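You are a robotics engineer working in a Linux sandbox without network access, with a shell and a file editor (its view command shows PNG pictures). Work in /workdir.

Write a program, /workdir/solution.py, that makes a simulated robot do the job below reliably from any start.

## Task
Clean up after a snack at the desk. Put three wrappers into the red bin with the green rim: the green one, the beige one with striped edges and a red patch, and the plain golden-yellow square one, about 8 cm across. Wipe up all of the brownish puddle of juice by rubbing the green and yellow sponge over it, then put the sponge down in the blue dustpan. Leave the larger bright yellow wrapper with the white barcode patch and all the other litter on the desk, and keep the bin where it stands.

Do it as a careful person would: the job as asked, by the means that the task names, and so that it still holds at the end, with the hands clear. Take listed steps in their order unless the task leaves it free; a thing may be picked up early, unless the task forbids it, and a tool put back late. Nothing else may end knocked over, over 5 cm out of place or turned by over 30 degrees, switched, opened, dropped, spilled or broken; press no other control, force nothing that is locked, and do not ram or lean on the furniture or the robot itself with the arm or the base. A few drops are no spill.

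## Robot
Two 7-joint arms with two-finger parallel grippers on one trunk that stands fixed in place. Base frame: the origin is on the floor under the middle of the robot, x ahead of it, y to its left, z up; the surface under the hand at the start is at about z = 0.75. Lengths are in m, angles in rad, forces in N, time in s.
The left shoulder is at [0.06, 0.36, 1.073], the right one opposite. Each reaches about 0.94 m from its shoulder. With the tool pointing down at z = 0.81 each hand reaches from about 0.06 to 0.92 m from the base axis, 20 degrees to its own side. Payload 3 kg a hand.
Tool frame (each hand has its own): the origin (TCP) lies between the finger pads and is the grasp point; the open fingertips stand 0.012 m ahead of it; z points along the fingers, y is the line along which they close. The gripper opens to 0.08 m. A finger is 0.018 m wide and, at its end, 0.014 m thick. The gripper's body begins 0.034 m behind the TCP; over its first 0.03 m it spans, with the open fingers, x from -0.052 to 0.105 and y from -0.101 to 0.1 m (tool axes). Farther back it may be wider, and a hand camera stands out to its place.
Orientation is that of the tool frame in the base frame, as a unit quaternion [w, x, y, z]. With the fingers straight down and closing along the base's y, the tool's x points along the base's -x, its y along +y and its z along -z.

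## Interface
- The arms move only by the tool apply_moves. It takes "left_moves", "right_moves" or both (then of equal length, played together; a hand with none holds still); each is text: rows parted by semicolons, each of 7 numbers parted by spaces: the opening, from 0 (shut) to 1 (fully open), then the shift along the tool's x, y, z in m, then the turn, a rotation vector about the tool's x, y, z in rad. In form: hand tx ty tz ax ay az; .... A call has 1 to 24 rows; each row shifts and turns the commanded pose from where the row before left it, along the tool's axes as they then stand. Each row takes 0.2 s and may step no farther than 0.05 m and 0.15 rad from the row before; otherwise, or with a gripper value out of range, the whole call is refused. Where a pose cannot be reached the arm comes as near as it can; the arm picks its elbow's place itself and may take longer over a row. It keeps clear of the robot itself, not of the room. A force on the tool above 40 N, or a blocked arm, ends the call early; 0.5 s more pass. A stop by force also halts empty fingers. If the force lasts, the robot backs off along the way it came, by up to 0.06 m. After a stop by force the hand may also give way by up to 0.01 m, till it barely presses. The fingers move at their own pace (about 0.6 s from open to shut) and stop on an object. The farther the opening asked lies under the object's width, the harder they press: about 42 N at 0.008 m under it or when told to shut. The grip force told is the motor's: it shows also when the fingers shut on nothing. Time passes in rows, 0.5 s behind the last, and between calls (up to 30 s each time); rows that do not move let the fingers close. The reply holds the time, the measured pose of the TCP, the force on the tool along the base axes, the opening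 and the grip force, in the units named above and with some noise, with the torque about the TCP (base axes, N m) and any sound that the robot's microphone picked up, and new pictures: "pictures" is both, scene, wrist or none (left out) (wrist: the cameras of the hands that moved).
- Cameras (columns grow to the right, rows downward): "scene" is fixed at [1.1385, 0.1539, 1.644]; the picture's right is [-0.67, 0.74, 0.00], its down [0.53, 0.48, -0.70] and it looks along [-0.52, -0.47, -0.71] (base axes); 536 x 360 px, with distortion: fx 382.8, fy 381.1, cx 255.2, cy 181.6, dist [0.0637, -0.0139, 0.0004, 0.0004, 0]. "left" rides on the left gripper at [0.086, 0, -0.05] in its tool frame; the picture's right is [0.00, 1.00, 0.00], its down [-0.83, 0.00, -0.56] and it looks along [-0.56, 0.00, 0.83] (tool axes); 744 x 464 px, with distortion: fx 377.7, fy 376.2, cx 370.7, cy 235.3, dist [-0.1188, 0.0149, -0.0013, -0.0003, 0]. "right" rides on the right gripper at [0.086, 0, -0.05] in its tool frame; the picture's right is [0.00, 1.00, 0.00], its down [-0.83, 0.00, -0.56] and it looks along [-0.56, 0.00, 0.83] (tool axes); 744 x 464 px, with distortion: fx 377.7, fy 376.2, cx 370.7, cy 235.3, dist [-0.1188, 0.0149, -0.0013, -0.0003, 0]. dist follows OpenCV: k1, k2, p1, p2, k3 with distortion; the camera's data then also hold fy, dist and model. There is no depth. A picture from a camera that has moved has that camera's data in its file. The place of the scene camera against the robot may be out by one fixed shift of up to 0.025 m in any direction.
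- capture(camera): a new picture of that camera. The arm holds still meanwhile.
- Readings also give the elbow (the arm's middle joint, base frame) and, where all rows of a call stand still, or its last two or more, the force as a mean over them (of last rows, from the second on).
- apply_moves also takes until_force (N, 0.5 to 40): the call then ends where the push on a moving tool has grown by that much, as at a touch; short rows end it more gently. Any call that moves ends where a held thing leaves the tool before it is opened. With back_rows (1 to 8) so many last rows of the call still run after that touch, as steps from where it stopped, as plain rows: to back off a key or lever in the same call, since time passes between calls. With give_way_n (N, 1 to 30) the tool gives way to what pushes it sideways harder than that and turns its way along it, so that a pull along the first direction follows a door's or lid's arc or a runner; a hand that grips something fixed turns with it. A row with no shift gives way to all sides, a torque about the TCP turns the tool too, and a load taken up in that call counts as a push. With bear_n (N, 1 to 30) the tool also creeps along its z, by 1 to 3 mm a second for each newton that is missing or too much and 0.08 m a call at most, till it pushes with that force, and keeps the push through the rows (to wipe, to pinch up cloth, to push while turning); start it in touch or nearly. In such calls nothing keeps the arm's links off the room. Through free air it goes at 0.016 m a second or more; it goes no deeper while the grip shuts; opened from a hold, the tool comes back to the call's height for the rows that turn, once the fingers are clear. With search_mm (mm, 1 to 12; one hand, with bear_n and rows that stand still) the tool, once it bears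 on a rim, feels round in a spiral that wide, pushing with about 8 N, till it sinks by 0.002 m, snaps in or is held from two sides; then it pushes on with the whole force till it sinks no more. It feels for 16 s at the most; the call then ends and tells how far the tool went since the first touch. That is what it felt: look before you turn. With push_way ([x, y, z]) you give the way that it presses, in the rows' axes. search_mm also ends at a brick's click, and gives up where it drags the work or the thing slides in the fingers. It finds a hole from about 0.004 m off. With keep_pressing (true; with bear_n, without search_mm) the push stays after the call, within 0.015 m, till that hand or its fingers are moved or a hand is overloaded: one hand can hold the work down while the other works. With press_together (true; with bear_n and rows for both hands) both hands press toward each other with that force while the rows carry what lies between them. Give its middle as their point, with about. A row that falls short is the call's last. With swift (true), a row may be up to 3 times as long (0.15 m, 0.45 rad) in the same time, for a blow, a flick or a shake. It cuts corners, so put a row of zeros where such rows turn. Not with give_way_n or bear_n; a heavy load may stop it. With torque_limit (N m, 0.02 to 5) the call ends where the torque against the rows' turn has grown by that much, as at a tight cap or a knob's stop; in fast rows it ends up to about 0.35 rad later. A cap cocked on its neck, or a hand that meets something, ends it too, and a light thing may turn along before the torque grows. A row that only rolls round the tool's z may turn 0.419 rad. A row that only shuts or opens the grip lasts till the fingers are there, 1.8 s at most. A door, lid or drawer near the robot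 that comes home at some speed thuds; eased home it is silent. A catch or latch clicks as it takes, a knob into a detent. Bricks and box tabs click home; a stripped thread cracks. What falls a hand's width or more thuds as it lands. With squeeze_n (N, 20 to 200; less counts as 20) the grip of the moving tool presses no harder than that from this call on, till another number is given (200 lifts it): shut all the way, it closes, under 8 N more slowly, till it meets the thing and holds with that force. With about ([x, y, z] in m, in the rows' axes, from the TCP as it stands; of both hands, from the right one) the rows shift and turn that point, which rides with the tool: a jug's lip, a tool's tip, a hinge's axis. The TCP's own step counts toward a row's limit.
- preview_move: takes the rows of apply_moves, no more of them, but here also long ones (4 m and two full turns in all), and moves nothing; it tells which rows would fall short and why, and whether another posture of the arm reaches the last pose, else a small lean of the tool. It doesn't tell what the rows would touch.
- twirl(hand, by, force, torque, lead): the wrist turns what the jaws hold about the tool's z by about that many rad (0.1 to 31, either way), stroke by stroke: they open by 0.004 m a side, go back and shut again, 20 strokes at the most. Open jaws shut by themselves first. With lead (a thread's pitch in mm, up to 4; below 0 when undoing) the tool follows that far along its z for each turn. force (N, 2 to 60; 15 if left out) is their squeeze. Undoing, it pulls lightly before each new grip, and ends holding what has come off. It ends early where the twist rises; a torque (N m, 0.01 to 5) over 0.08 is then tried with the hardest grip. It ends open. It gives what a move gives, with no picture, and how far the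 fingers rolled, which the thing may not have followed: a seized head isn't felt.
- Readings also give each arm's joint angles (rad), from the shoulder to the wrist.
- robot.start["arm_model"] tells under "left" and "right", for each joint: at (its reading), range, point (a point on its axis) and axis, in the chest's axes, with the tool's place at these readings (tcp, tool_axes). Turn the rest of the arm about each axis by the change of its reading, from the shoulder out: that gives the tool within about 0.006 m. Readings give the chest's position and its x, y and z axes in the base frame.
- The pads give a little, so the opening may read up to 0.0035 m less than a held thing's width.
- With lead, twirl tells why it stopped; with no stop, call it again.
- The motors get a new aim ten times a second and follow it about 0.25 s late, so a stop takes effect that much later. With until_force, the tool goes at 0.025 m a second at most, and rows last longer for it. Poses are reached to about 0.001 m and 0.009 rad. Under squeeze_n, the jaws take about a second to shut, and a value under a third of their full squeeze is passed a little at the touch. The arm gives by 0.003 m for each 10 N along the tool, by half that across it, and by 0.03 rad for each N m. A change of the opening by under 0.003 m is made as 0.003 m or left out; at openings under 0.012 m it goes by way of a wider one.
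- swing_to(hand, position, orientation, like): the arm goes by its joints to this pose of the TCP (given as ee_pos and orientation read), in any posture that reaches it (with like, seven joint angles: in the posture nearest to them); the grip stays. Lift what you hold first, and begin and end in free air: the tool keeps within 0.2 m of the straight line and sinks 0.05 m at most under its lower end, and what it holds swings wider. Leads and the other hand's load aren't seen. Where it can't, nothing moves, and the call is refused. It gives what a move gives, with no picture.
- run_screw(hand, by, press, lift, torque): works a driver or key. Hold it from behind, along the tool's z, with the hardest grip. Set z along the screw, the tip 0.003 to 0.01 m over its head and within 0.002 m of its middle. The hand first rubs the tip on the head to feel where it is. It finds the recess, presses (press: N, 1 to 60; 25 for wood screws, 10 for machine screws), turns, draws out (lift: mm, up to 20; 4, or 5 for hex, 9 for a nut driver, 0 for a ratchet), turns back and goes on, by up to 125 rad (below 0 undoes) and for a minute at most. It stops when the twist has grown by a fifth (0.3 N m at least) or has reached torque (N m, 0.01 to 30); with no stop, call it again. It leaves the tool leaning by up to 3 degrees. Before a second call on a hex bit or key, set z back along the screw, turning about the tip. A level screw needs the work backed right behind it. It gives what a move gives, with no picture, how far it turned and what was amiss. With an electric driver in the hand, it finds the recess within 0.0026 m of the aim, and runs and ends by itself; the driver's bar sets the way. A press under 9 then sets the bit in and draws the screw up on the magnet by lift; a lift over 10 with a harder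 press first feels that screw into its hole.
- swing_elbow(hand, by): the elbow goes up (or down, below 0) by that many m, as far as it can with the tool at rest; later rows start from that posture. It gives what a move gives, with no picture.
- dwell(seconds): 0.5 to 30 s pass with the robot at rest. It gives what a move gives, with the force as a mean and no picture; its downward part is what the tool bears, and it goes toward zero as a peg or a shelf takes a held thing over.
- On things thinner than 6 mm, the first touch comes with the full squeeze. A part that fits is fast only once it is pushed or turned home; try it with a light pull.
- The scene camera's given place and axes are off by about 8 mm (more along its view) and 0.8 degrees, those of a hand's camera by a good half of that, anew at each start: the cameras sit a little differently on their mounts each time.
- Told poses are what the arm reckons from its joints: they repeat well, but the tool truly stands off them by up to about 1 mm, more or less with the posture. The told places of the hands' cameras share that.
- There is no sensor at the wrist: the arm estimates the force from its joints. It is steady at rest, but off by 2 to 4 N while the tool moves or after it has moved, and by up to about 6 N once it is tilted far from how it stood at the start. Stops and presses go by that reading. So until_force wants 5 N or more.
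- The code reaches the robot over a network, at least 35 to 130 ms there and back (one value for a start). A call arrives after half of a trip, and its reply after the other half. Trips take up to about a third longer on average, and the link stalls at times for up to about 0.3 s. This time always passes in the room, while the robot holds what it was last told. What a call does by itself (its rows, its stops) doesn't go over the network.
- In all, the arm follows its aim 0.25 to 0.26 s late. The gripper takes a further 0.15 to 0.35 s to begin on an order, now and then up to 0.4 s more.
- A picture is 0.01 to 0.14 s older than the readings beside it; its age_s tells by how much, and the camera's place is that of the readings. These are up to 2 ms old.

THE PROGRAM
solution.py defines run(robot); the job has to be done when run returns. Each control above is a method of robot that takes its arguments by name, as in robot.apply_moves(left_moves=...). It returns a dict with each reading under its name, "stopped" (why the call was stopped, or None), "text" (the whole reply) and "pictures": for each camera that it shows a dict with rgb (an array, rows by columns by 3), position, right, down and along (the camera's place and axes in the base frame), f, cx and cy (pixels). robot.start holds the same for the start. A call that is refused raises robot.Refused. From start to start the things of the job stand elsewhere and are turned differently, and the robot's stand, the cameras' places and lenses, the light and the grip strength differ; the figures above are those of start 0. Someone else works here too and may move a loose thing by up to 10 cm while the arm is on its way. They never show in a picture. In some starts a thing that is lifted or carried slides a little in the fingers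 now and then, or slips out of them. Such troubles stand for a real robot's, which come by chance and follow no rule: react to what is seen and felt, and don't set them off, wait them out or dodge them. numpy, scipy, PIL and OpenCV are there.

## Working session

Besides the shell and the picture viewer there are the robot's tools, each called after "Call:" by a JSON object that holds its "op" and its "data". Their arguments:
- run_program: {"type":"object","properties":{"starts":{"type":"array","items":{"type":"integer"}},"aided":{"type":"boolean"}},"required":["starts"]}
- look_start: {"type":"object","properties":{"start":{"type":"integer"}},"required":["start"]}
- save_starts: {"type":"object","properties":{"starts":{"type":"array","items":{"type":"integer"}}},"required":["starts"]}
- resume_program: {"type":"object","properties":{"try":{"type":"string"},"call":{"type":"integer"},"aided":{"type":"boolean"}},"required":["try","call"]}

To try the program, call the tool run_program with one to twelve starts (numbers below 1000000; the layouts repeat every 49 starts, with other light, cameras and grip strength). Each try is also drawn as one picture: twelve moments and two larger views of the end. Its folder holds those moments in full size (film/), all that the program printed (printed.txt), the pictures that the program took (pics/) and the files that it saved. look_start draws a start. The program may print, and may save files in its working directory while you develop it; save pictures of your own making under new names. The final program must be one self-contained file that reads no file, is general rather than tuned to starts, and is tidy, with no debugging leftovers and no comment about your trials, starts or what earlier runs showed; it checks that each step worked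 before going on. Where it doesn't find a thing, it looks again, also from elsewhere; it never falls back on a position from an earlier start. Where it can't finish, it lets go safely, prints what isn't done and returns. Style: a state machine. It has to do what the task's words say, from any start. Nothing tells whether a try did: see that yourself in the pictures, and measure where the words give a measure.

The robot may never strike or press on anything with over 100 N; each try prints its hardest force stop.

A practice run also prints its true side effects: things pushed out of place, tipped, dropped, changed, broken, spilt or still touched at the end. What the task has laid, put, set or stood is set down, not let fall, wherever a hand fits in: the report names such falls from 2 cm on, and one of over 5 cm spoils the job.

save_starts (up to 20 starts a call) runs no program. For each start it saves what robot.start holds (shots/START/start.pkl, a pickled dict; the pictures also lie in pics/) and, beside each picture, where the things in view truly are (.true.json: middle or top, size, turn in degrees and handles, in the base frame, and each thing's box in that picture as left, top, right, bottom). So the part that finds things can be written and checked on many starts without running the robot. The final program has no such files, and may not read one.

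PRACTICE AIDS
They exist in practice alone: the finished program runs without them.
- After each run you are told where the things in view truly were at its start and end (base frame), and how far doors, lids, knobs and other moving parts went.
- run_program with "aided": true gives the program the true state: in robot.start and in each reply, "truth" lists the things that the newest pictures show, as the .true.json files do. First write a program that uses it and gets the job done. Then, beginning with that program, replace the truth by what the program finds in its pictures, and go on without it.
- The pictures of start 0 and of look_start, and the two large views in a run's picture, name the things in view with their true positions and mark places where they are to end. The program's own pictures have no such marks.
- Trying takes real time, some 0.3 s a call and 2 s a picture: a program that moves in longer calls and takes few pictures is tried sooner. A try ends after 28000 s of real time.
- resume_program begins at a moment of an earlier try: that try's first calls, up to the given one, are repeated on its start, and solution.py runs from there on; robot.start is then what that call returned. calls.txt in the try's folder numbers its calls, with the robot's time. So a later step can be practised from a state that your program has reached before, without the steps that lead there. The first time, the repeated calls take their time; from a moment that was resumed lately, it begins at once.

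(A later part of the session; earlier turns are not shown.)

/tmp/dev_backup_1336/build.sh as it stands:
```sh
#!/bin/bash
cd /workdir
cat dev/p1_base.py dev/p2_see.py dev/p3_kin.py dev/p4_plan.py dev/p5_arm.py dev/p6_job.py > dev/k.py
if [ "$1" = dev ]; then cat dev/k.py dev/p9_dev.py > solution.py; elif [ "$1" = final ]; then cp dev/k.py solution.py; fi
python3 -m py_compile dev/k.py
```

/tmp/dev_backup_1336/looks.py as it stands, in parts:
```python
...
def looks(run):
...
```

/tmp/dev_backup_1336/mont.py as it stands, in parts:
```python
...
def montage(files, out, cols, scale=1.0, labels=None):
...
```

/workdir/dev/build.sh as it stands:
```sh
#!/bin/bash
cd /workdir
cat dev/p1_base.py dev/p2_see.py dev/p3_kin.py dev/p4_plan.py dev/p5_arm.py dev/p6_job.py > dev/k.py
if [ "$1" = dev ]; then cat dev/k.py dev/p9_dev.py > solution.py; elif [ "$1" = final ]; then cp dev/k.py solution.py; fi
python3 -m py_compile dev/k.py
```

```bash
cd /workdir; cat dev/p8_fault.py dev/p9_dev.py dev/mkfault.py dev/brief.sh dev/looks.py dev/mont.py dev/ed.py; ls runs | tail -30
```

```text
# ======================= fault injection (practice only) =======================
_FAULTS = __FAULTS__
_st = {'state': '', 'n': 0, 'todo': []}
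def _enter(self, name):
    _st['state'], _st['n'] = name, 0
    for f in list(_st['todo']):
        if f[0] == 'shift' and f[1] == name and f[2] == self.job and f[3] in self.scene.things:
            t = self.scene.things[f[3]]; t.centre = t.centre + [f[4], f[5], 0]
            if t.mask is not None: t.mask = np.roll(t.mask, (round(f[4] / CELL), round(f[5] / CELL)), (0, 1))
            _st['todo'].remove(f); _say('!! INJECT', f)
def _inject(r, kw):
    _st['n'] += 1
    for f in _st['todo']:
        if f[0] == 'drop' and (f[1], f[2], f[3]) == (_st['state'], _job[0].job, _st['n']):
            _st['todo'].remove(f); key = 'left_moves' if 'left_moves' in kw else 'right_moves'
            rows = kw[key].split(';'); k = max(1, int(len(rows) * f[4])); op = rows[0].split()[0]
            rep = r.apply_moves(**{key: ';'.join(rows[:k])}); _say('!! INJECT', f, _f(rep[key[:-6] + '_ee_pos']))
            r.apply_moves(**{key: ';'.join(['1 0 0 0 0 0 0'] * 4)})
            rep = r.apply_moves(**{key: ';'.join([op + ' 0 0 0 0 0 0'] * 4)})
            if f[5]: return r.apply_moves(**{key: ';'.join(rows[k:])})
            rep['stopped'] = 'stopped in row %d: the held thing left the tool' % k
            return rep
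    return r.apply_moves(**kw)
def _arm_faults(robot):
    key = min(_FAULTS, key=lambda k: np.linalg.norm(np.subtract(k, [*robot.start['right_ee_pos'], *robot.start['left_ee_pos']])))
    _st['todo'] = list(_FAULTS[key])
    if ('flip',) in _st['todo']:
        global strain
        Kinematics.MOST_FOREARM_ROLL = 2.8
        def strain(arm, postures, shortfall):
            slack = np.minimum(postures.angles - arm.kinematics.low, arm.kinematics.high - postures.angles)
            return 0.2 * crowding(slack, 0.3).sum(axis=1) + unfit(shortfall - 0.0015) + 0.6 * (postures.angles[:, 6] > 0) * (_st['state'] in ('wipe', 'take_sponge'))


# ======================= development logging (not part of the final file) =======================
import json as _json, time as _time, traceback as _tb
_log = open('log.txt', 'w')
def _say(*a):
    print(*a, file=_log, flush=True)
_NM = {'bin':'red bin','sponge':'sponge','green wrapper':'pea snack wrapper','golden wrapper':'toffee wrapper','beige wrapper':'cake wrapper','dustpan':'desk dustpan','tumbler':'pink star cap','large wrapper':'wafer wrapper'}
_T = {}; _job = []; _calls = [0]; _now = [0.0]
def _f(v, d=3): return '[' + ' '.join(f'{x:.{d}f}' for x in np.ravel(v)) + ']'
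def _truth(rep):
    t = rep.get('truth')
    if t is None: return
    if isinstance(t, dict) and 'things' in t: t = t['things']
    for x in t:
        old = _T.get(x['name'])
        held = _job and any(a.load is not None and _NM[a.load.name] == x['name'] for a in _job[0].arms)
        if old is not None and not held and np.linalg.norm(np.subtract(old['centre'], x['centre'])) > 0.003:
            _say('      TRUTH', x['name'], _f(old['centre']), '->', _f(x['centre']))
        _T[x['name']] = x
class _Robot:
    def __init__(s, r): s.r = r; s.start = r.start; s.Refused = r.Refused; _truth(r.start)
    def apply_moves(s, **kw):
        _calls[0] += 1
        rep = s.r.apply_moves(**kw); _truth(rep); _now[0] = rep['time']
        side = 'left' if 'left_moves' in kw else 'right'
        job = _job[0]; arm = job.arms[side == 'left']
        old, arm.reading = arm.reading, rep
        pts = travelling(arm, job.scene, 0).points; P = arm.kinematics.forward(arm.read('joint angles'))
        Q, _ = arm.kinematics.solve(arm.pose[None])
        opts = {k: v for k, v in kw.items() if k not in ('pictures', side + '_moves')}
        _say('   #%d t%.1f %s n%d' % (_calls[0], rep['time'], side[0], kw[side + '_moves'].count(';') + 1), _f(arm.pose), 'F', _f(arm.read('ft_force'), 0), 'w%.4f g%.0f' % (arm.read('gripper_width'), arm.read('grasp_force')),
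             'clr %.0f/%.0f/%.0f' % tuple(1000 * min(0.099, c[0]) for c in (hand_clearance(arm.pose[None], arm.opening, pts), link_clearance(P, pts), link_clearance(Q, pts))),
             'q', _f(arm.read('joint angles'), 1), opts or '', (rep['stopped'] or '').replace('the force on the tool ','').split('(the read')[0].split('; the comm')[0].replace(' (%s hand)'%side,'').replace('changed by as much as was asked','touch'), *[l for l in rep['text'].split('\n') if 'sound' in l or 'short' in l])
        arm.reading = old
        return rep
    def capture(s, **kw):
        _calls[0] += 1
        rep = s.r.capture(**kw); _truth(rep); return rep
    def __getattr__(s, name):
        def call(**kw):
            _calls[0] += 1; rep = getattr(s.r, name)(**kw); _say('   #%d' % _calls[0], name, kw, rep.get('stopped'), _f(rep[kw['hand'] + '_ee_pos']), _f(rep[kw['hand'] + '_joint angles'], 1)); return rep
        return call
_take_in = Scene.take_in
def _logged_take_in(self, side, picture, opening, load=None):
    view, seen = _take_in(self, side, picture, opening, load)
    out = ['rail%.3f' % self.things['rail'].centre[0]] if 'rail' in self.things else []
    for n, t in seen.items():
        e = ''
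        if _NM.get(n) in _T:
            c = np.array(_T[_NM[n]]['centre'])
            if n == 'dustpan': c = c - 0.05 * heading(np.radians(_T[_NM[n]]['yaw']))
            e = ' e%.0f' % (1000 * level_distance(c, t.centre))
        out.append('%s%s%s%s' % (n.split()[0], _f(t.centre[:2]), e, '' if t.whole else ' part'))
    _say('  LOOK #%d' % _calls[0], side, 'eye', _f(view.eye, 2), '|', ', '.join(out))
    return view, seen
Scene.take_in = _logged_take_in
_bc, _jl = bin_contents, juice_left
def bin_contents(*a):
    c = _bc(*a); _say('  DEBUG', np.round(c * 1e4, 1).tolist()); return c
def juice_left(view, labels, stain):
    f, h = _jl(view, labels, stain); _say('  DEBUG', (int(f.sum()), int(h.sum()), int(stain.mask.sum()))); return f, h
def _wrap_plan(name):
    f = globals()[name]
    def g(arm, *a, **k):
        t = _time.process_time(); p = f(arm, *a, **k)
        if not (name == 'plan_stow' and a[3][0] != a[3][1]): _say('  %s %s cost %.1f' % (name, arm.side[0], p.cost), _f(p.pose), {k: round(float(v), 3) for k, v in p.values.items()}, '%.1fs' % (_time.process_time() - t))
        return p
    globals()[name] = g
for _n in [n for n in list(globals()) if n.startswith('plan_')]: _wrap_plan(_n)
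def _wrap_state(name):
    f = getattr(Cleanup, name)
    def g(self):
        if name != 'choose': _say(name.upper(), self.job, 't%.0f' % _now[0])
        try:
            return f(self)
        except Exception as e:
            _say('!! TROUBLE', name, repr(e)); raise
    setattr(Cleanup, name, g)
for _s in State:
    if _s is not State.DONE: _wrap_state(_s.name.lower())
def run(robot):
    job = Cleanup(_Robot(robot)); _job.append(job)
    job.run()
    print('t=%.0f calls=%d cpu=%.0f' % (_now[0], _calls[0], _time.process_time()))
"""usage: mkfault.py '{700: [...], ...}' -> solution.py with injected faults"""
import sys,os,pickle
F=eval(sys.argv[1]); T={}
for s,f in F.items():
    st=pickle.load(open(f'/workdir/shots/{s}/start.pkl','rb')); T[tuple(float(x) for x in [*st['right_ee_pos'],*st['left_ee_pos']])]=f
assert len(T)==len(F)
os.system('/workdir/dev/build.sh')
d=open('/workdir/dev/p9_dev.py').read()
for a,b in (('rep = s.r.apply_moves(**kw)','rep = _inject(s.r, kw)'),("        try:\n            return f(self)","        _enter(self, name)\n        try:\n            return f(self)"),("    job = Cleanup(_Robot","    _arm_faults(robot)\n    job = Cleanup(_Robot")):
    assert d.count(a)==1,a; d=d.replace(a,b)
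open('/workdir/solution.py','w').write(open('/workdir/dev/k.py').read()+open('/workdir/dev/p8_fault.py').read().replace('__FAULTS__',repr(T))+d)
#!/bin/bash
# usage: brief.sh 019
for s in /workdir/runs/$1_*; do echo "== $(basename $s) L$(( ${s##*start} % 49 )) $(tail -1 $s/printed.txt)"; python3 - $s/log.txt <<'P'
import sys,re
L=open(sys.argv[1]).read().split('\n')
for i,l in enumerate(L):
    if l.startswith('!!'): print('  ',i+1,l[:150])
    elif 'TRUTH' in l and 'ring' not in l:
        v=[float(x) for x in re.findall(r'-?\d+\.\d+',l)]
        d=((v[0]-v[3])**2+(v[1]-v[4])**2)**.5
        if (d>0.025 and v[2]<0.87) or ('wrapper' not in l and 'sponge' not in l) or 'wafer' in l: print('  ',i+1,l.strip()[:110])
    elif 'passed its' in l or 'left the tool' in l and 'squeeze_n' not in l or 'thud' in l and 'n2' not in l: print('  ',i+1,re.sub(r' q \[.*?\]','',l.strip())[:170])
    else:
        m=re.search(r'clr (-?\d+)/(-?\d+)/',l)
        if m and min(int(m[1]),int(m[2]))<0 and not ('0.77' in l and 'w0.0[0-3]' not in l and int(m[1])>-10): print('  ',i+1,re.sub(r' q \[.*?\]','',l.strip())[:130])
P
done
"""LOOK lines of a run with their picture files and state."""
import glob,re
def looks(run):
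    L=open(run+'/log.txt').read().split('\n'); out=[]; state=''
    fs=sorted(f for f in glob.glob(run+'/pics/*.png') if not f.split('/')[-1].startswith('000'))
    k=0; last=''
    for i,l in enumerate(L):
        if re.match('[A-Z]',l): state=l
        if l.startswith('   #'): last=l
        if l.startswith('  LOOK') and not l.startswith('  LOOK #0 '):
            out.append(dict(file=fs[k],state=state,line=l,n=i+1,move=last)); k+=1
    return out
import sys, cv2, numpy as np
def montage(files, out, cols, scale=1.0, labels=None):
    ims=[]
    for i,f in enumerate(files):
        im=cv2.imread(f) if isinstance(f,str) else f.copy()
        if scale!=1: im=cv2.resize(im,None,fx=scale,fy=scale,interpolation=cv2.INTER_AREA if scale<1 else cv2.INTER_CUBIC)
        if labels: cv2.putText(im,str(labels[i]),(3,16),cv2.FONT_HERSHEY_SIMPLEX,0.55,(0,255,255),1,cv2.LINE_AA)
        ims.append(im)
    h=max(i.shape[0] for i in ims); w=max(i.shape[1] for i in ims)
    rows=(len(ims)+cols-1)//cols
    M=np.zeros((rows*h,cols*w,3),np.uint8)
    for k,im in enumerate(ims):
        r,c=divmod(k,cols); M[r*h:r*h+im.shape[0],c*w:c*w+im.shape[1]]=im
    cv2.imwrite(out,M)
def sub(p,*pairs):
    p='/workdir/dev/'+p; s=open(p).read()
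    for a,b in pairs:
        assert s.count(a)==1,(p,a,s.count(a))
        s=s.replace(a,b)
    open(p,'w').write(s)
023_start1989
023_start1990
023_start1992
024_start1993
024_start1994
024_start1995
024_start1997
024_start1998
024_start1999
024_start2000
024_start2001
024_start2003
024_start2004
024_start2005
024_start2006
025_start700
025_start701
025_start702
025_start703
025_start704
025_start705
025_start706
025_start707
025_start708
025_start714
026_start703
027_start703
028_start703
029_start703
030_start703
```

```bash
cd /workdir; dev/build.sh final; cat runs/025_start704/printed.txt | head -40; grep -n -E '^[A-Z]|LOOK|!!|TRUTH' runs/025_start704/log.txt | cut -c1-200 | head -90
```

```text
DISCARD_WRAPPER: the beige wrapper slipped out
CHECK_BIN: the beige wrapper does not show in the bin
CHECK_BIN: the beige wrapper does not show in the bin
CHECK_BIN: the beige wrapper does not show in the bin
CHECK_BIN: the beige wrapper does not show in the bin
CHECK_BIN: the beige wrapper does not show in the bin
STOW_SPONGE: the sponge slipped out
Not done: the beige wrapper is not in the bin.
t=477 calls=225 cpu=77
1:START None t0
2:  LOOK #0 right eye [0.40 -0.40 1.29] | rail1.009, bin[0.778 -0.253] e3, dustpan[0.845 -0.533] e2, sponge[0.546 -0.154] e2, green[0.505 -0.051] e5, large[0.518 -0.389], beige[0.724 0.008] e5, puddle
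3:  LOOK #0 left eye [0.40 0.02 1.26] | rail1.009, bin[0.773 -0.254] e8 part, tumbler[0.990 -0.087] part, dustpan[0.832 -0.537] e15 part, sponge[0.540 -0.156] e6, green[0.498 -0.052] e4, large[0.510 -
5:SURVEY None t5
8:  LOOK #3 right eye [0.60 -0.23 1.34] | rail1.009, bin[0.778 -0.251] e2, tumbler[1.033 -0.086], dustpan[0.844 -0.525] e5, beige[0.727 0.018] e6
11:  LOOK #5 right eye [0.66 -0.27 1.20] | rail1.002, bin[0.777 -0.252] e3, dustpan[0.842 -0.527] e4, beige[0.729 0.017] e7
13:PINCH_WRAPPER green wrapper t10
17:  LOOK #7 right eye [0.42 -0.01 0.92] | rail1.002, sponge[0.543 -0.154] e3 part, green[0.500 -0.050] e4, large[0.506 -0.379] e20 part, puddle[0.450 -0.224]
21:      TRUTH pea snack wrapper [0.501 -0.056 0.753] -> [0.498 -0.048 0.766]
24:DISCARD_WRAPPER green wrapper t24
28:  LOOK #14 right eye [0.71 -0.26 1.18] | rail1.002, bin[0.777 -0.252] e3 part, tumbler[1.037 -0.083] e9, dustpan[0.842 -0.526] e5
32:      TRUTH pea snack wrapper [0.776 -0.250 0.937] -> [0.803 -0.265 0.765]
34:      TRUTH pea snack wrapper [0.803 -0.265 0.765] -> [0.804 -0.265 0.762]
36:CHECK_BIN green wrapper t40
39:  LOOK #20 right eye [0.66 -0.26 1.20] | rail1.002, bin[0.776 -0.251] e4, dustpan[0.843 -0.528] e3, beige[0.729 0.016] e6
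41:PINCH_WRAPPER beige wrapper t42
46:  LOOK #23 right eye [0.64 0.02 0.92] | rail1.002, beige[0.722 0.017] e5
50:      TRUTH cake wrapper [0.725 0.013 0.753] -> [0.723 0.015 0.759]
53:DISCARD_WRAPPER beige wrapper t57
56:!! INJECT ('drop', 'discard_wrapper', 'beige wrapper', 2, 0.5, 0) [0.774 -0.116 1.034]
58:!! TROUBLE discard_wrapper Trouble('the beige wrapper slipped out')
59:RECOVER beige wrapper t68
62:SURVEY beige wrapper t71
65:  LOOK #33 right eye [0.65 -0.39 1.33] | rail1.002, bin[0.779 -0.251] e1, tumbler[1.033 -0.082] e5, dustpan[0.842 -0.527] e4 part
66:PINCH_WRAPPER beige wrapper t74
69:  LOOK #35 right eye [0.65 -0.05 1.11] | rail1.002
72:  LOOK #37 right eye [0.62 -0.03 1.10] | rail1.002
75:  LOOK #39 right eye [0.47 -0.14 1.25] | rail1.002, bin[0.775 -0.251] e5 part, dustpan[0.839 -0.528] e6 part, sponge[0.544 -0.152] e1, large[0.517 -0.384] e10, golden[0.338 -0.012] e6, puddle[0.451
78:  LOOK #41 right eye [0.71 -0.18 1.19] | rail1.002, bin[0.777 -0.248] e4 part
81:  LOOK #43 right eye [0.65 -0.61 1.22] | rail1.002, dustpan[0.846 -0.531] e1, sponge[0.547 -0.151] e2, large[0.520 -0.389] e4, puddle[0.456 -0.236]
85:  LOOK #46 right eye [0.58 0.05 1.19] | rail1.002
88:  LOOK #48 right eye [0.36 -0.52 1.25] | rail1.002, large[0.517 -0.390] e4, golden[0.337 -0.014] e4, puddle[0.440 -0.241] part
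91:  LOOK #50 right eye [0.35 0.10 1.24] | rail1.002, golden[0.337 -0.011] e7
92:CHECK_BIN beige wrapper t110
95:  LOOK #52 right eye [0.72 -0.28 1.22] | rail1.002, bin[0.778 -0.252] e2, dustpan[0.845 -0.529] e1 part, sponge[0.547 -0.152] e2, large[0.519 -0.383] e10 part, puddle[0.456 -0.231]
99:  LOOK #54 right eye [0.75 -0.28 1.22] | rail1.002, bin[0.779 -0.251] e2, dustpan[0.846 -0.531] e1 part, sponge[0.545 -0.151] e1, large[0.519 -0.383] e11, puddle[0.455 -0.230]
103:  LOOK #56 right eye [0.67 -0.28 1.20] | rail1.002, bin[0.777 -0.252] e4, dustpan[0.843 -0.526] e5, sponge[0.546 -0.153] e1
105:!! TROUBLE check_bin Trouble('the beige wrapper does not show in the bin')
106:RECOVER beige wrapper t120
109:SURVEY beige wrapper t123
112:  LOOK #60 right eye [0.61 -0.11 1.33] | rail1.002, bin[0.777 -0.251] e3, tumbler[1.032 -0.087] e5, dustpan[0.842 -0.527] e5 part
113:PINCH_WRAPPER beige wrapper t126
116:  LOOK #62 right eye [0.64 -0.00 1.11] | rail1.002, sponge[0.544 -0.152] e1, puddle[0.455 -0.222] part
119:  LOOK #64 right eye [0.69 0.03 1.11] | rail1.002, sponge[0.543 -0.152] e2, puddle[0.457 -0.222] part
122:  LOOK #66 right eye [0.45 -0.09 1.25] | rail1.002, sponge[0.543 -0.153] e2, large[0.516 -0.385] e9 part, golden[0.338 -0.014] e4, puddle[0.450 -0.230]
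125:  LOOK #68 right eye [0.63 0.02 1.16] | rail1.002, bin[0.777 -0.248] e4 part
128:  LOOK #70 right eye [0.67 -0.46 1.22] | rail1.002, bin[0.778 -0.255] e5 part, dustpan[0.844 -0.532] e2
131:  LOOK #72 right eye [0.49 0.18 1.20] | rail1.002
134:  LOOK #74 right eye [0.37 -0.46 1.25] | rail1.002, sponge[0.545 -0.155] e3, large[0.516 -0.390] e5, puddle[0.450 -0.236]
137:  LOOK #76 right eye [0.30 0.13 1.25] | rail1.002, sponge[0.543 -0.152] e2, golden[0.338 -0.014] e5, puddle[0.448 -0.227]
138:CHECK_BIN beige wrapper t160
141:  LOOK #78 right eye [0.69 -0.24 1.21] | rail1.002, bin[0.776 -0.251] e4, tumbler[1.032 -0.085] e4 part, large[0.519 -0.386] e7
145:  LOOK #80 right eye [0.66 -0.26 1.21] | rail1.002, bin[0.777 -0.251] e4, dustpan[0.843 -0.528] e4
149:  LOOK #82 right eye [0.74 -0.23 1.22] | rail1.002, bin[0.778 -0.250] e2, dustpan[0.844 -0.532] e2 part, sponge[0.545 -0.154] e2, large[0.518 -0.386] e8, puddle[0.454 -0.232]
151:!! TROUBLE check_bin Trouble('the beige wrapper does not show in the bin')
152:RECOVER beige wrapper t172
155:SURVEY beige wrapper t175
158:  LOOK #86 right eye [0.60 -0.22 1.33] | rail1.002, bin[0.778 -0.250] e2, tumbler[1.034 -0.085] e6, dustpan[0.843 -0.527] e4
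159:PINCH_WRAPPER beige wrapper t178
162:  LOOK #88 right eye [0.62 -0.04 1.09] | rail1.002
165:  LOOK #90 right eye [0.65 -0.00 1.11] | rail1.002, sponge[0.545 -0.152] e0, puddle[0.457 -0.215] part
168:  LOOK #92 right eye [0.45 -0.12 1.25] | rail1.002, dustpan[0.842 -0.529] e3 part, sponge[0.543 -0.152] e2, large[0.517 -0.385] e9, golden[0.338 -0.013] e5, puddle[0.451 -0.230]
171:  LOOK #94 right eye [0.65 -0.09 1.17] | rail1.002, bin[0.776 -0.249] e4 part
174:  LOOK #96 right eye [0.63 -0.53 1.22] | rail1.002, bin[0.778 -0.254] e4 part, dustpan[0.844 -0.532] e2
177:  LOOK #98 right eye [0.51 0.10 1.18] | rail1.002
180:  LOOK #100 right eye [0.35 -0.49 1.24] | rail1.002, sponge[0.546 -0.154] e2, large[0.517 -0.390] e4, golden[0.338 -0.017] e2, puddle[0.451 -0.236]
183:  LOOK #102 right eye [0.32 0.11 1.25] | rail1.002, sponge[0.542 -0.150] e3, golden[0.338 -0.012] e6, puddle[0.449 -0.225]
184:CHECK_BIN beige wrapper t213
187:  LOOK #104 right eye [0.66 -0.27 1.20] | rail1.002, bin[0.776 -0.252] e4, dustpan[0.843 -0.526] e5, sponge[0.546 -0.153] e1
191:  LOOK #106 right eye [0.69 -0.29 1.22] | rail1.002, bin[0.777 -0.251] e3, dustpan[0.844 -0.528] e2, sponge[0.545 -0.151] e1, puddle[0.456 -0.231]
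195:  LOOK #108 right eye [0.69 -0.25 1.21] | rail1.002, bin[0.777 -0.251] e4, tumbler[1.033 -0.082] e5 part, large[0.518 -0.386] e8
197:!! TROUBLE check_bin Trouble('the beige wrapper does not show in the bin')
198:RECOVER beige wrapper t225
201:SURVEY beige wrapper t228
204:  LOOK #112 right eye [0.66 -0.40 1.33] | rail1.002, bin[0.779 -0.252] e3, tumbler[1.033 -0.082] e6, dustpan[0.844 -0.532] e2 part
205:PINCH_WRAPPER beige wrapper t231
208:  LOOK #114 right eye [0.65 -0.05 1.10] | rail1.002
211:  LOOK #116 right eye [0.61 -0.03 1.09] | rail1.002
214:  LOOK #118 right eye [0.47 -0.14 1.25] | rail1.002, bin[0.776 -0.251] e5 part, dustpan[0.839 -0.528] e6 part, sponge[0.544 -0.151] e2, large[0.516 -0.384] e10, golden[0.338 -0.012] e6, puddle[0.4
217:  LOOK #120 right eye [0.71 -0.19 1.20] | rail1.002, bin[0.777 -0.248] e3 part
220:  LOOK #122 right eye [0.65 -0.60 1.22] | rail1.002, dustpan[0.845 -0.529] e1, sponge[0.546 -0.150] e2 part, large[0.519 -0.388] e5, puddle[0.455 -0.235]
223:  LOOK #124 right eye [0.56 0.05 1.20] | rail1.002
226:  LOOK #126 right eye [0.35 -0.51 1.25] | rail1.002, large[0.516 -0.390] e5, golden[0.336 -0.014] e5, puddle[0.438 -0.242] part
229:  LOOK #128 right eye [0.35 0.10 1.25] | rail1.002, sponge[0.542 -0.150] e4 part, golden[0.337 -0.010] e8
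230:CHECK_BIN beige wrapper t269
233:  LOOK #130 right eye [0.72 -0.28 1.21] | rail1.002, bin[0.779 -0.252] e2, dustpan[0.845 -0.529] e1 part, sponge[0.547 -0.151] e2, puddle[0.457 -0.231]
237:  LOOK #132 right eye [0.74 -0.28 1.23] | rail1.002, bin[0.779 -0.250] e1, dustpan[0.844 -0.532] e2 part, sponge[0.546 -0.150] e2, large[0.520 -0.382] e11, puddle[0.456 -0.229]
241:  LOOK #134 right eye [0.66 -0.27 1.21] | rail1.002, bin[0.779 -0.251] e2, dustpan[0.845 -0.526] e4, sponge[0.548 -0.152] e3
243:!! TROUBLE check_bin Trouble('the beige wrapper does not show in the bin')
244:RECOVER beige wrapper t280
```

```bash
cd /workdir/dev; python3 - <<'P'
from looks import looks
from mont import montage
L=looks('/workdir/runs/025_start704')
sel=[l for l in L if any(('#%d '%k) in l['line'][:12] for k in (23,35,37,46))]
montage([l['file'] for l in sel],'/workdir/view/a.png',2,1.0,[l['line'][:12] for l in sel])
print([l['file'] for l in sel])
P
```

```text
['/workdir/runs/025_start704/pics/030_right.png', '/workdir/runs/025_start704/pics/048_right.png', '/workdir/runs/025_start704/pics/050_right.png', '/workdir/runs/025_start704/pics/062_right.png']
```

View /workdir/view/a.png

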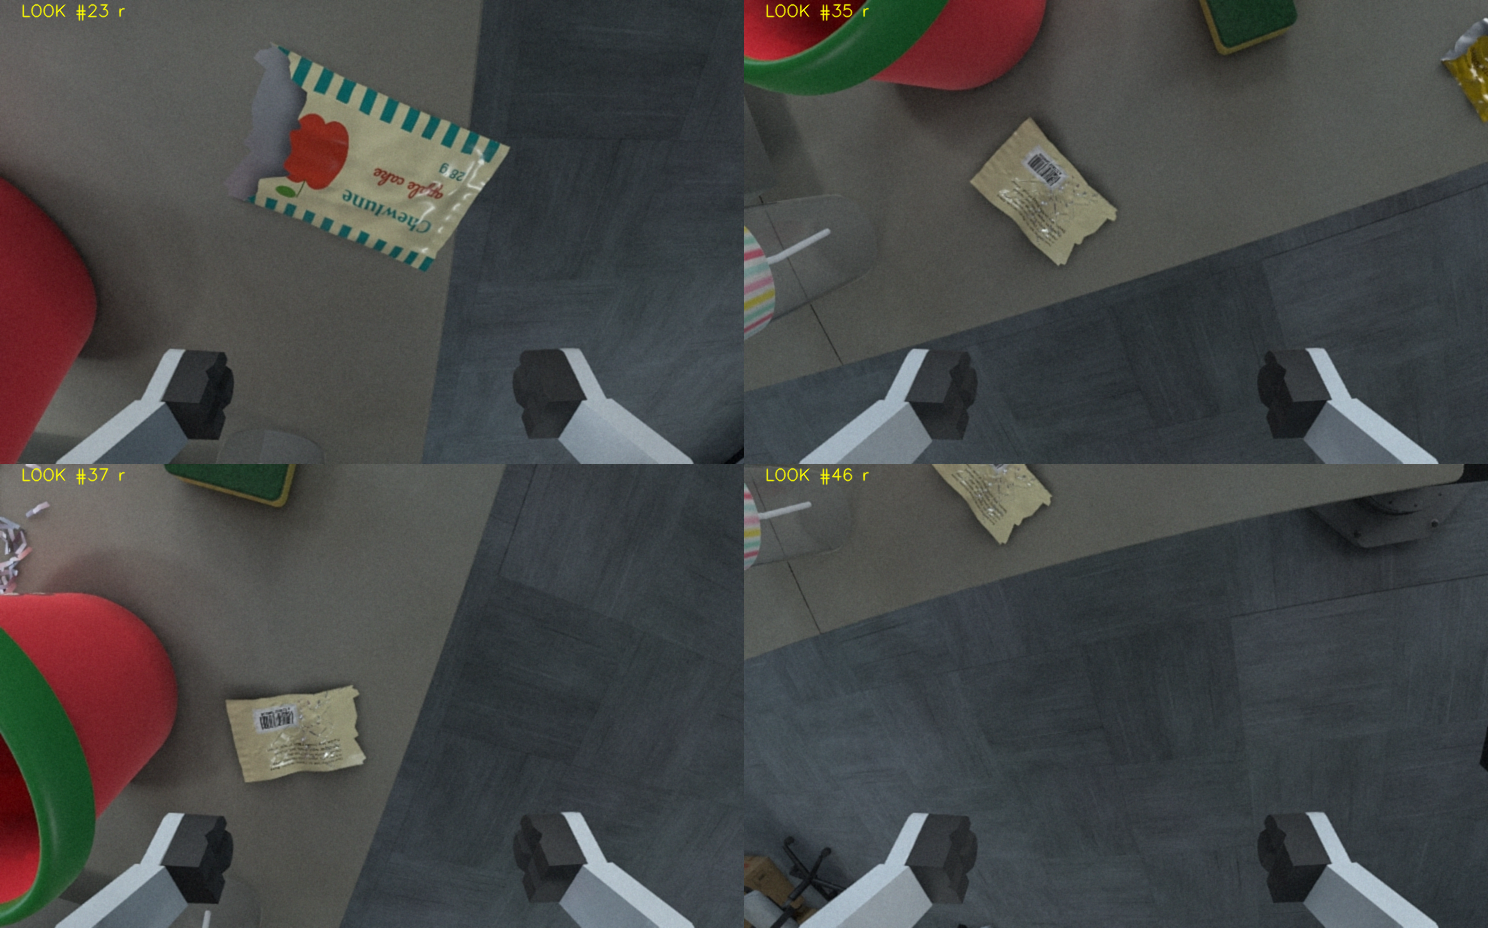

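```bash
cd /workdir; cat runs/025_start707/printed.txt | head -20; grep -n -E '^[A-Z]|LOOK|!!|TRUTH' runs/025_start707/log.txt | cut -c1-190 | sed -n '18,62p'
```

```text
DISCARD_WRAPPER: the golden wrapper slipped out
DISCARD_WRAPPER: the bin cannot be seen past the golden wrapper
DISCARD_WRAPPER: the bin cannot be seen past the golden wrapper
DISCARD_WRAPPER: the bin cannot be seen past the golden wrapper
STOW_SPONGE: the sponge slipped out
Not done: the golden wrapper is not in the bin.
t=373 calls=168 cpu=52
52:      TRUTH cake wrapper [0.883 -0.072 0.753] -> [0.886 -0.064 0.765]
55:DISCARD_WRAPPER beige wrapper t61
62:  LOOK #33 right eye [0.73 -0.27 1.17] | rail1.006, bin[0.826 -0.263] e4 part, tumbler[1.037 -0.080] e10, dustpan[0.806 -0.579] e3
66:      TRUTH pea snack wrapper [0.861 -0.271 0.760] -> [0.850 -0.267 0.759]
67:      TRUTH cake wrapper [0.830 -0.252 0.930] -> [0.823 -0.263 0.766]
70:CHECK_BIN beige wrapper t81
73:  LOOK #39 right eye [0.68 -0.27 1.20] | rail1.006, bin[0.827 -0.263] e3, dustpan[0.806 -0.580] e1
75:PINCH_WRAPPER golden wrapper t83
79:  LOOK #41 right eye [0.35 -0.01 0.93] | rail1.006, golden[0.432 0.021] e5
82:      TRUTH toffee wrapper [0.430 0.026 0.757] -> [0.431 0.025 0.754]
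84:      TRUTH toffee wrapper [0.431 0.025 0.754] -> [0.436 0.022 0.764]
87:DISCARD_WRAPPER golden wrapper t98
89:!! INJECT ('drop', 'discard_wrapper', 'golden wrapper', 1, 0.75, 0) [0.706 -0.176 1.035]
90:      TRUTH sponge [0.598 -0.208 0.766] -> [0.601 -0.209 0.766]
92:!! TROUBLE discard_wrapper Trouble('the golden wrapper slipped out')
93:RECOVER golden wrapper t108
95:      TRUTH toffee wrapper [0.701 -0.189 0.759] -> [0.701 -0.186 0.759]
97:SURVEY golden wrapper t110
99:      TRUTH toffee wrapper [0.701 -0.186 0.759] -> [0.701 -0.182 0.759]
101:  LOOK #50 right eye [0.67 -0.40 1.32] | rail1.006, bin[0.831 -0.264] e2, tumbler[1.033 -0.081] e6
102:PINCH_WRAPPER golden wrapper t114
104:      TRUTH toffee wrapper [0.701 -0.181 0.759] -> [0.704 -0.174 0.759]
105:      TRUTH sponge [0.606 -0.210 0.766] -> [0.611 -0.211 0.766]
107:  LOOK #52 right eye [0.42 -0.02 1.11] | rail1.006, sponge[0.611 -0.209] e2, golden[0.711 -0.171] e7, puddle[0.455 -0.207] part
110:      TRUTH toffee wrapper [0.704 -0.174 0.759] -> [0.705 -0.163 0.759]
111:      TRUTH sponge [0.611 -0.211 0.766] -> [0.619 -0.211 0.766]
113:  LOOK #54 right eye [0.59 -0.12 0.91] | rail1.006, dustpan[0.813 -0.582] e8 part, sponge[0.619 -0.209] e2 part, golden[0.710 -0.161] e5
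115:      TRUTH toffee wrapper [0.705 -0.163 0.759] -> [0.705 -0.155 0.759]
116:      TRUTH sponge [0.619 -0.211 0.766] -> [0.624 -0.210 0.766]
118:      TRUTH toffee wrapper [0.705 -0.155 0.759] -> [0.703 -0.152 0.756]
120:      TRUTH toffee wrapper [0.703 -0.152 0.756] -> [0.705 -0.157 0.770]
121:      TRUTH sponge [0.626 -0.210 0.766] -> [0.637 -0.202 0.770]
123:      TRUTH sponge [0.637 -0.202 0.770] -> [0.637 -0.201 0.780]
125:DISCARD_WRAPPER golden wrapper t135
127:      TRUTH sponge [0.637 -0.201 0.780] -> [0.685 -0.087 0.902]
129:      TRUTH sponge [0.685 -0.087 0.902] -> [0.810 -0.263 1.078]
131:  LOOK #61 right eye [0.75 -0.29 1.18] | rail1.006
133:      TRUTH sponge [0.810 -0.264 1.077] -> [0.801 -0.246 1.144]
135:  LOOK #63 right eye [0.77 -0.29 1.26] | rail1.006, tumbler[1.033 -0.080] e6
137:      TRUTH sponge [0.802 -0.246 1.143] -> [0.754 -0.288 1.182]
139:  LOOK #65 right eye [0.68 -0.29 1.28] | rail1.006, dustpan[0.806 -0.576] e5 part
140:!! TROUBLE discard_wrapper OutOfReach('the bin cannot be seen past the golden wrapper')
141:SET_ASIDE golden wrapper t147
144:      TRUTH sponge [0.755 -0.288 1.182] -> [0.547 -0.061 0.831]
146:      TRUTH sponge [0.547 -0.061 0.831] -> [0.538 -0.064 0.797]
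```

```bash
cd /workdir; cat runs/025_start708/printed.txt | head -20; awk '/STOW_SPONGE/{p=1} p' runs/025_start708/log.txt | sed 's/ q \[[^]]*\]//' | cut -c1-190 | head -60
```

```text
CHECK_BIN: the beige wrapper lies beside the bin
STOW_SPONGE: the sponge slipped out
t=273 calls=125 cpu=35
STOW_SPONGE sponge t211
  plan_look r cost 0.5 [0.854 -0.595 1.010 -0.166 0.224 -0.072] {'ahead': 0.233, 'aside': -0.034, 'further': 1.064} 0.3s
!! INJECT ('drop', 'stow_sponge', 'sponge', 1, 0.9, 0) [0.620 -0.370 0.930]
   #97 t218.2 r n7 [0.620 -0.370 0.930 0.432 -0.194 -0.090] F [0 -2 0] w0.0325 g0 clr 40/99/99  stopped in row 6: the held thing left the tool
   #98 t219.4 r n3 [0.620 -0.370 0.930 0.432 -0.194 -0.090] F [0 -2 0] w0.0325 g0 clr 40/99/99  
!! TROUBLE stow_sponge Trouble('the sponge slipped out')
RECOVER sponge t219
   #99 t220.8 r n2 [0.620 -0.370 0.930 0.432 -0.194 -0.090] F [0 -2 0] w0.0800 g0 clr 40/99/99  
   #100 t222.0 r n3 [0.620 -0.369 0.961 0.432 -0.194 -0.090] F [0 1 -0] w0.0800 g0 clr 60/99/99  
SURVEY sponge t222
  plan_look r cost 0.0 [0.737 -0.327 1.287 0.668 0.113 0.046] {'ahead': 0.117, 'aside': -0.034, 'further': 0.993} 0.2s
   #101 t224.9 r n10 [0.738 -0.328 1.286 0.669 0.111 0.047] F [1 -1 -0] w0.0800 g0 clr 99/99/99  
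  LOOK #102 right eye [0.66 -0.38 1.32] | rail1.010, bin[0.788 -0.236] e2, tumbler[1.036 -0.078] e10, dustpan[0.893 -0.610] e3 part
TAKE_SPONGE sponge t225
  plan_look r cost 0.5 [0.806 -0.588 1.037 0.653 -0.063 -0.366] {'ahead': -0.272, 'aside': -0.252, 'further': 1.018} 0.3s
   #103 t228.8 r n11 [0.805 -0.588 1.037 0.650 -0.062 -0.363] F [2 -2 0] w0.0800 g0 clr 99/99/99  
  LOOK #104 right eye [0.74 -0.61 1.10] | rail1.010, dustpan[0.894 -0.607] e1
  plan_look r cost 0.0 [0.583 -0.206 1.024 0.765 -0.363 -0.344] {'ahead': -0.5, 'aside': 0.003, 'further': 1.001} 0.3s
   #105 t232.8 r n13 [0.583 -0.205 1.023 0.761 -0.359 -0.348] F [1 -1 1] w0.0800 g0 clr 83/99/99  
  LOOK #106 right eye [0.54 -0.24 1.11] | rail1.010, sponge[0.614 -0.367] e2
  plan_sponge_grip r cost 0.1 [0.616 -0.366 0.776 0.271 -0.161 -0.042] {'lean': -0.167, 'offset': -0.002, 'roll': 0.003} 0.4s
  plan_hover r cost 0.1 [0.616 -0.366 0.886 0.271 -0.161 -0.042] {'x': -0.0, 'y': 0.0, 'z': 0.11} 0.3s
   #107 t238.6 r n7 [0.600 -0.336 0.954 0.270 -0.165 -0.035] F [0 -0 1] w0.0800 g0 clr 58/99/99  
   #108 t239.8 r n3 [0.617 -0.366 0.886 0.272 -0.160 -0.042] F [0 0 1] w0.0800 g0 clr 35/99/99  
  LOOK #109 right eye [0.54 -0.38 0.95] | rail1.010, sponge[0.612 -0.368] e0
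  plan_sponge_grip r cost 0.0 [0.616 -0.367 0.776 0.281 -0.165 -0.043] {'lean': -0.17, 'offset': -0.004, 'roll': 0.004} 0.4s
   #110 t242.1 r n5 [0.615 -0.367 0.801 0.282 -0.165 -0.046] F [1 0 1] w0.0800 g0 clr 6/36/37  
   #111 t244.1 r n7 [0.615 -0.368 0.776 0.282 -0.165 -0.046] F [-1 -0 1] w0.0800 g0 clr -6/23/23 {'until_force': 5} 
   #112 t246.3 r n2 [0.616 -0.367 0.778 0.282 -0.163 -0.047] F [0 -1 4] w0.0323 g10 clr 1/24/23 {'squeeze_n': 200} stopped in row 2: the held thing left the tool
   #113 t247.3 r n2 [0.616 -0.367 0.778 0.282 -0.163 -0.047] F [0 -1 4] w0.0323 g9 clr 1/24/23 {'squeeze_n': 200} 
   #114 t248.3 r n2 [0.615 -0.367 0.801 0.282 -0.163 -0.047] F [-1 -1 0] w0.0320 g9 clr 23/36/37  
STOW_SPONGE sponge t248
  plan_look r cost 0.4 [0.861 -0.571 0.997 0.309 0.214 -0.118] {'ahead': 0.168, 'aside': -0.177, 'further': 1.026} 0.3s
   #115 t251.2 r n8 [0.689 -0.470 0.899 0.307 0.215 -0.115] F [1 -1 -0] w0.0320 g8 clr 54/99/99  
   #116 t253.1 r n7 [0.861 -0.571 0.998 0.309 0.213 -0.117] F [1 -1 2] w0.0320 g9 clr 99/99/99  
  LOOK #117 right eye [0.77 -0.58 1.03] | rail1.010, dustpan[0.890 -0.611] e5 part
  plan_stow r cost 2.2 [0.871 -0.611 0.786 2.505 0.263 -0.113] {'x': 0.001, 'y': 0.02, 'tilt': -0.108, 'roll': -0.065, 'offset': -0.004} 0.3s
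  plan_hover r cost 0.3 [0.867 -0.610 0.896 2.505 0.263 -0.113] {'x': -0.004, 'y': 0.001, 'z': 0.11} 0.3s
   #118 t258.2 r n18 [0.867 -0.611 0.896 2.504 0.265 -0.119] F [1 -2 0] w0.0320 g9 clr 89/99/99  
   #119 t259.8 r n5 [0.871 -0.610 0.810 2.506 0.264 -0.110] F [2 0 0] w0.0320 g9 clr 33/99/99  
   #120 t262.2 r n9 [0.871 -0.611 0.784 2.506 0.265 -0.113] F [2 -2 1] w0.0320 g9 clr 9/99/95 {'until_force': 5} 
   #121 t263.8 r n2 [0.871 -0.612 0.783 2.506 0.263 -0.112] F [2 -2 -0] w0.0737 g0 clr 8/99/96  
   #122 t264.8 r n2 [0.871 -0.612 0.811 2.506 0.263 -0.112] F [2 -2 0] w0.0737 g0 clr 23/99/99  
CHECK_DUSTPAN sponge t265
  plan_look r cost 0.6 [0.817 -0.573 0.997 0.806 -0.082 -0.473] {'ahead': -0.398, 'aside': -0.268, 'further': 1.005} 0.3s
   #123 t269.1 r n17 [0.818 -0.572 0.997 0.802 -0.087 -0.473] F [-0 -1 2] w0.0798 g0 clr 99/99/99  
  LOOK #124 right eye [0.76 -0.60 1.07] | rail1.010, sponge[0.877 -0.612] e1
FINISH sponge t269
   #125 t273.4 r n15 [0.379 -0.433 1.201 0.004 0.000 0.000] F [1 -2 0] w0.0798 g0 clr 99/99/99  
```

```bash
cd /workdir/dev; grep -n -E 'wafer|large' ../runs/025_start708/log.txt | cut -c1-220 | tail -22; python3 - <<'P'
from looks import looks
from mont import montage
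L=looks('/workdir/runs/025_start707')
sel=[l for l in L if any(('#%d '%k) in l['line'][:12] for k in (52,54,61))]
L=looks('/workdir/runs/025_start708')
sel+=[l for l in L if any(('#%d '%k) in l['line'][:12] for k in (106,109))]
sel.insert(3,dict(file='/workdir/runs/025_start708/pics/000_right.png',line='start 708'))
montage([l['file'] for l in sel],'/workdir/view/a.png',3,0.7,[l['line'][:12] for l in sel])
P
```

```text
2:  LOOK #0 right eye [0.46 -0.40 1.31] | rail1.010, bin[0.787 -0.237] e3, dustpan[0.898 -0.612] e7, sponge[0.573 -0.219] e4, green[0.726 -0.019] e9, large[0.520 -0.390] part, beige[0.844 0.023] e16 part
3:  LOOK #0 left eye [0.39 0.08 1.31] | rail1.010, bin[0.785 -0.229] e6 part, tumbler[1.035 -0.083], dustpan[0.891 -0.600] e8 part, sponge[0.570 -0.211] e5, green[0.724 -0.009] e8, large[0.519 -0.376], golden[0.480 -0.09
143:  LOOK #79 right eye [0.42 -0.23 1.11] | rail1.010, sponge[0.570 -0.215] e1, large[0.520 -0.386] e7, puddle[0.452 -0.231]
```

View /workdir/view/a.png

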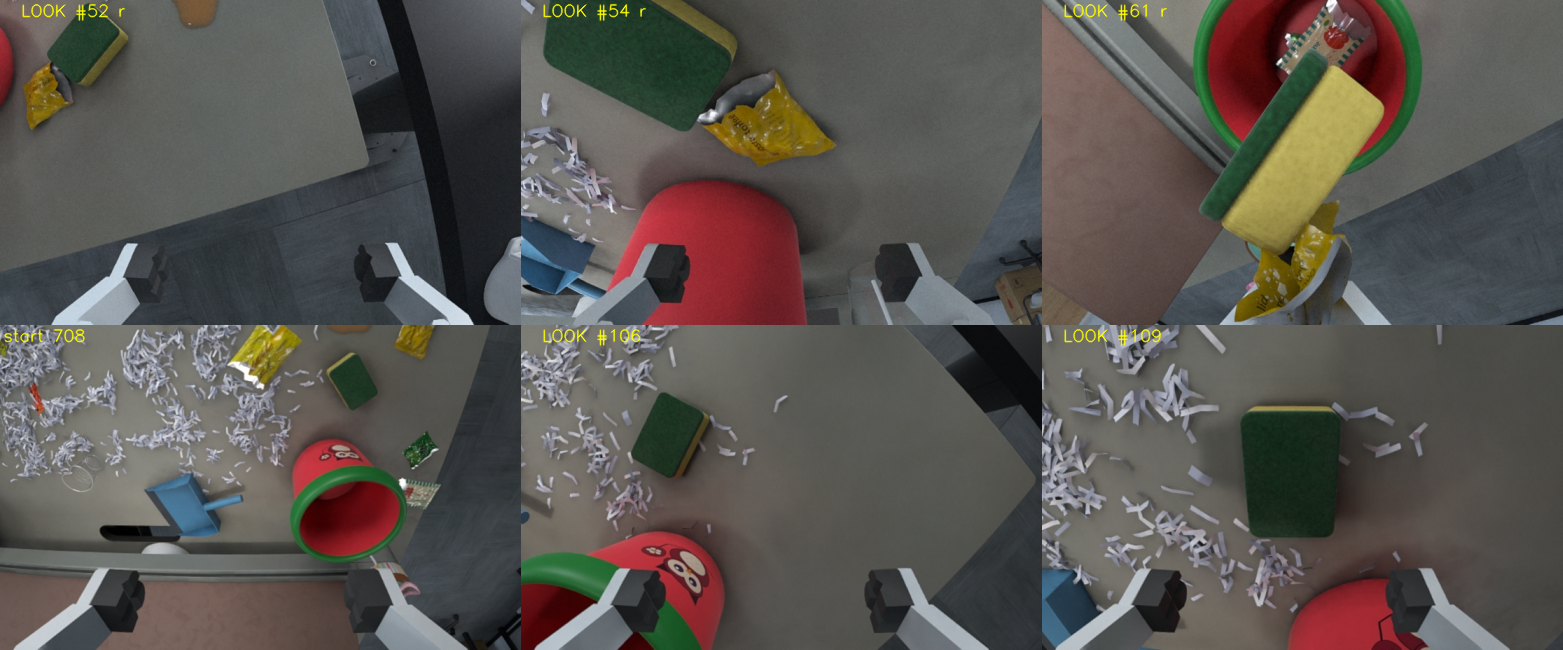

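```bash
cd /workdir; ls runs/025_start708 runs/025_start708/film; awk '/^TAKE_SPONGE/{p=1} p' runs/025_start708/log.txt | sed 's/ q \[[^]]*\]//' | cut -c1-170 | head -36; cd dev; python3 - <<'P'
from mont import montage
import glob
fs=sorted(glob.glob('/workdir/runs/025_start708/film/*'))
montage(fs[-6:],'/workdir/view/a.png',3,0.9,[f.split('/')[-1] for f in fs[-6:]])
P
```

```text
runs/025_start708:
calls.txt
film
film.png
log.txt
pics
printed.txt
solution.py

runs/025_start708/film:
00_0s.png
01_20s.png
02_38s.png
03_55s.png
04_77s.png
05_96s.png
06_109s.png
07_131s.png
08_158s.png
09_198s.png
10_233s.png
11_273s.png
TAKE_SPONGE puddle t158
  plan_look r cost 0.6 [0.780 -0.584 1.042 -0.084 -0.082 -0.051] {'ahead': -0.077, 'aside': -0.058, 'further': 1.058} 0.3s
   #76 t161.8 r n11 [0.778 -0.584 1.042 -0.090 -0.086 -0.052] F [2 -1 0] w0.0800 g0 clr 99/99/99  
  LOOK #77 right eye [0.70 -0.57 1.10] | rail1.010, dustpan[0.893 -0.610] e3
  plan_look r cost 0.1 [0.473 -0.230 1.022 0.195 -0.490 -0.099] {'ahead': -0.5, 'aside': -0.002, 'further': 0.997} 0.3s
   #78 t166.1 r n14 [0.473 -0.229 1.021 0.194 -0.485 -0.104] F [-0 -0 2] w0.0800 g0 clr 99/99/99  
  LOOK #79 right eye [0.42 -0.23 1.11] | rail1.010, sponge[0.570 -0.215] e1, large[0.520 -0.386] e7, puddle[0.452 -0.231]
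  plan_sponge_grip r cost 0.1 [0.564 -0.220 0.776 0.658 0.148 0.070] {'lean': 0.16, 'offset': 0.009, 'roll': -0.035} 0.3s
  plan_hover r cost 0.1 [0.564 -0.220 0.886 0.658 0.148 0.070] {'x': 0.0, 'y': 0.001, 'z': 0.11} 0.2s
   #80 t172.1 r n9 [0.563 -0.220 0.886 0.656 0.142 0.074] F [2 -1 1] w0.0800 g0 clr 44/99/99  
  LOOK #81 right eye [0.49 -0.27 0.92] | rail1.010, sponge[0.570 -0.216] e1
  plan_sponge_grip r cost 0.1 [0.564 -0.221 0.776 0.660 0.145 0.086] {'lean': 0.167, 'offset': 0.008, 'roll': -0.02} 0.3s
   #82 t174.4 r n5 [0.565 -0.222 0.800 0.661 0.149 0.085] F [-0 -1 2] w0.0800 g0 clr 4/99/99  
   #83 t176.3 r n7 [0.565 -0.221 0.776 0.660 0.144 0.092] F [0 -1 1] w0.0800 g0 clr -7/99/99 {'until_force': 5} 
   #84 t179.0 r n2 [0.565 -0.221 0.778 0.660 0.144 0.087] F [1 -0 3] w0.0345 g9 clr 0/99/99 {'squeeze_n': 200} stopped in row 2: the held thing left the tool
   #85 t180.0 r n2 [0.565 -0.221 0.778 0.660 0.144 0.087] F [1 -0 3] w0.0338 g9 clr 0/99/99 {'squeeze_n': 200} 
   #86 t181.0 r n2 [0.564 -0.221 0.802 0.660 0.143 0.089] F [1 -1 -1] w0.0335 g8 clr 50/99/99  
WIPE puddle t181
  plan_wipe r cost 0.9 [0.445 -0.235 0.776 0.526 0.145 0.084] {} 0.3s
  plan_hover r cost 0.1 [0.453 -0.232 0.887 0.526 0.145 0.084] {'x': 0.008, 'y': 0.003, 'z': 0.111} 0.2s
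   #87 t183.1 r n5 [0.453 -0.232 0.886 0.526 0.153 0.085] F [1 -1 0] w0.0335 g8 clr 99/99/99  
   #88 t184.3 r n3 [0.445 -0.235 0.802 0.530 0.135 0.082] F [1 -0 0] w0.0335 g8 clr 70/99/99  
   #89 t186.8 r n10 [0.446 -0.235 0.775 0.520 0.150 0.081] F [0 -0 6] w0.0340 g10 clr 44/99/99 {'until_force': 12} 
   #90 t192.2 r n24 [0.461 -0.227 0.773 0.526 0.147 0.087] F [2 -2 6] w0.0340 g9 clr 41/99/99  
   #91 t197.6 r n24 [0.460 -0.224 0.773 0.530 0.139 0.083] F [-3 1 6] w0.0340 g9 clr 41/99/99  
   #92 t203.0 r n24 [0.462 -0.229 0.773 0.524 0.148 0.083] F [1 -3 7] w0.0340 g9 clr 41/99/99  
   #93 t208.3 r n24 [0.460 -0.224 0.772 0.530 0.144 0.087] F [-1 1 8] w0.0340 g10 clr 40/99/99  
   #94 t209.5 r n2 [0.459 -0.226 0.795 0.524 0.143 0.084] F [1 -1 0] w0.0335 g8 clr 63/99/99  
CHECK_PUDDLE puddle t210
  plan_look r cost 0.0 [0.520 -0.201 0.871 0.429 -0.193 -0.088] {'ahead': -0.212, 'aside': 0.0, 'further': 0.99} 0.3s
   #95 t211.3 r n4 [0.520 -0.201 0.872 0.432 -0.194 -0.090] F [1 0 1] w0.0335 g8 clr 73/99/99  
  LOOK #96 right eye [0.45 -0.22 0.94] | rail1.010
  DEBUG (0, 9, 1046)
STOW_SPONGE sponge t211
  plan_look r cost 0.5 [0.854 -0.595 1.010 -0.166 0.224 -0.072] {'ahead': 0.233, 'aside': -0.034, 'further': 1.064} 0.3s
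!! INJECT ('drop', 'stow_sponge', 'sponge', 1, 0.9, 0) [0.620 -0.370 0.930]
```

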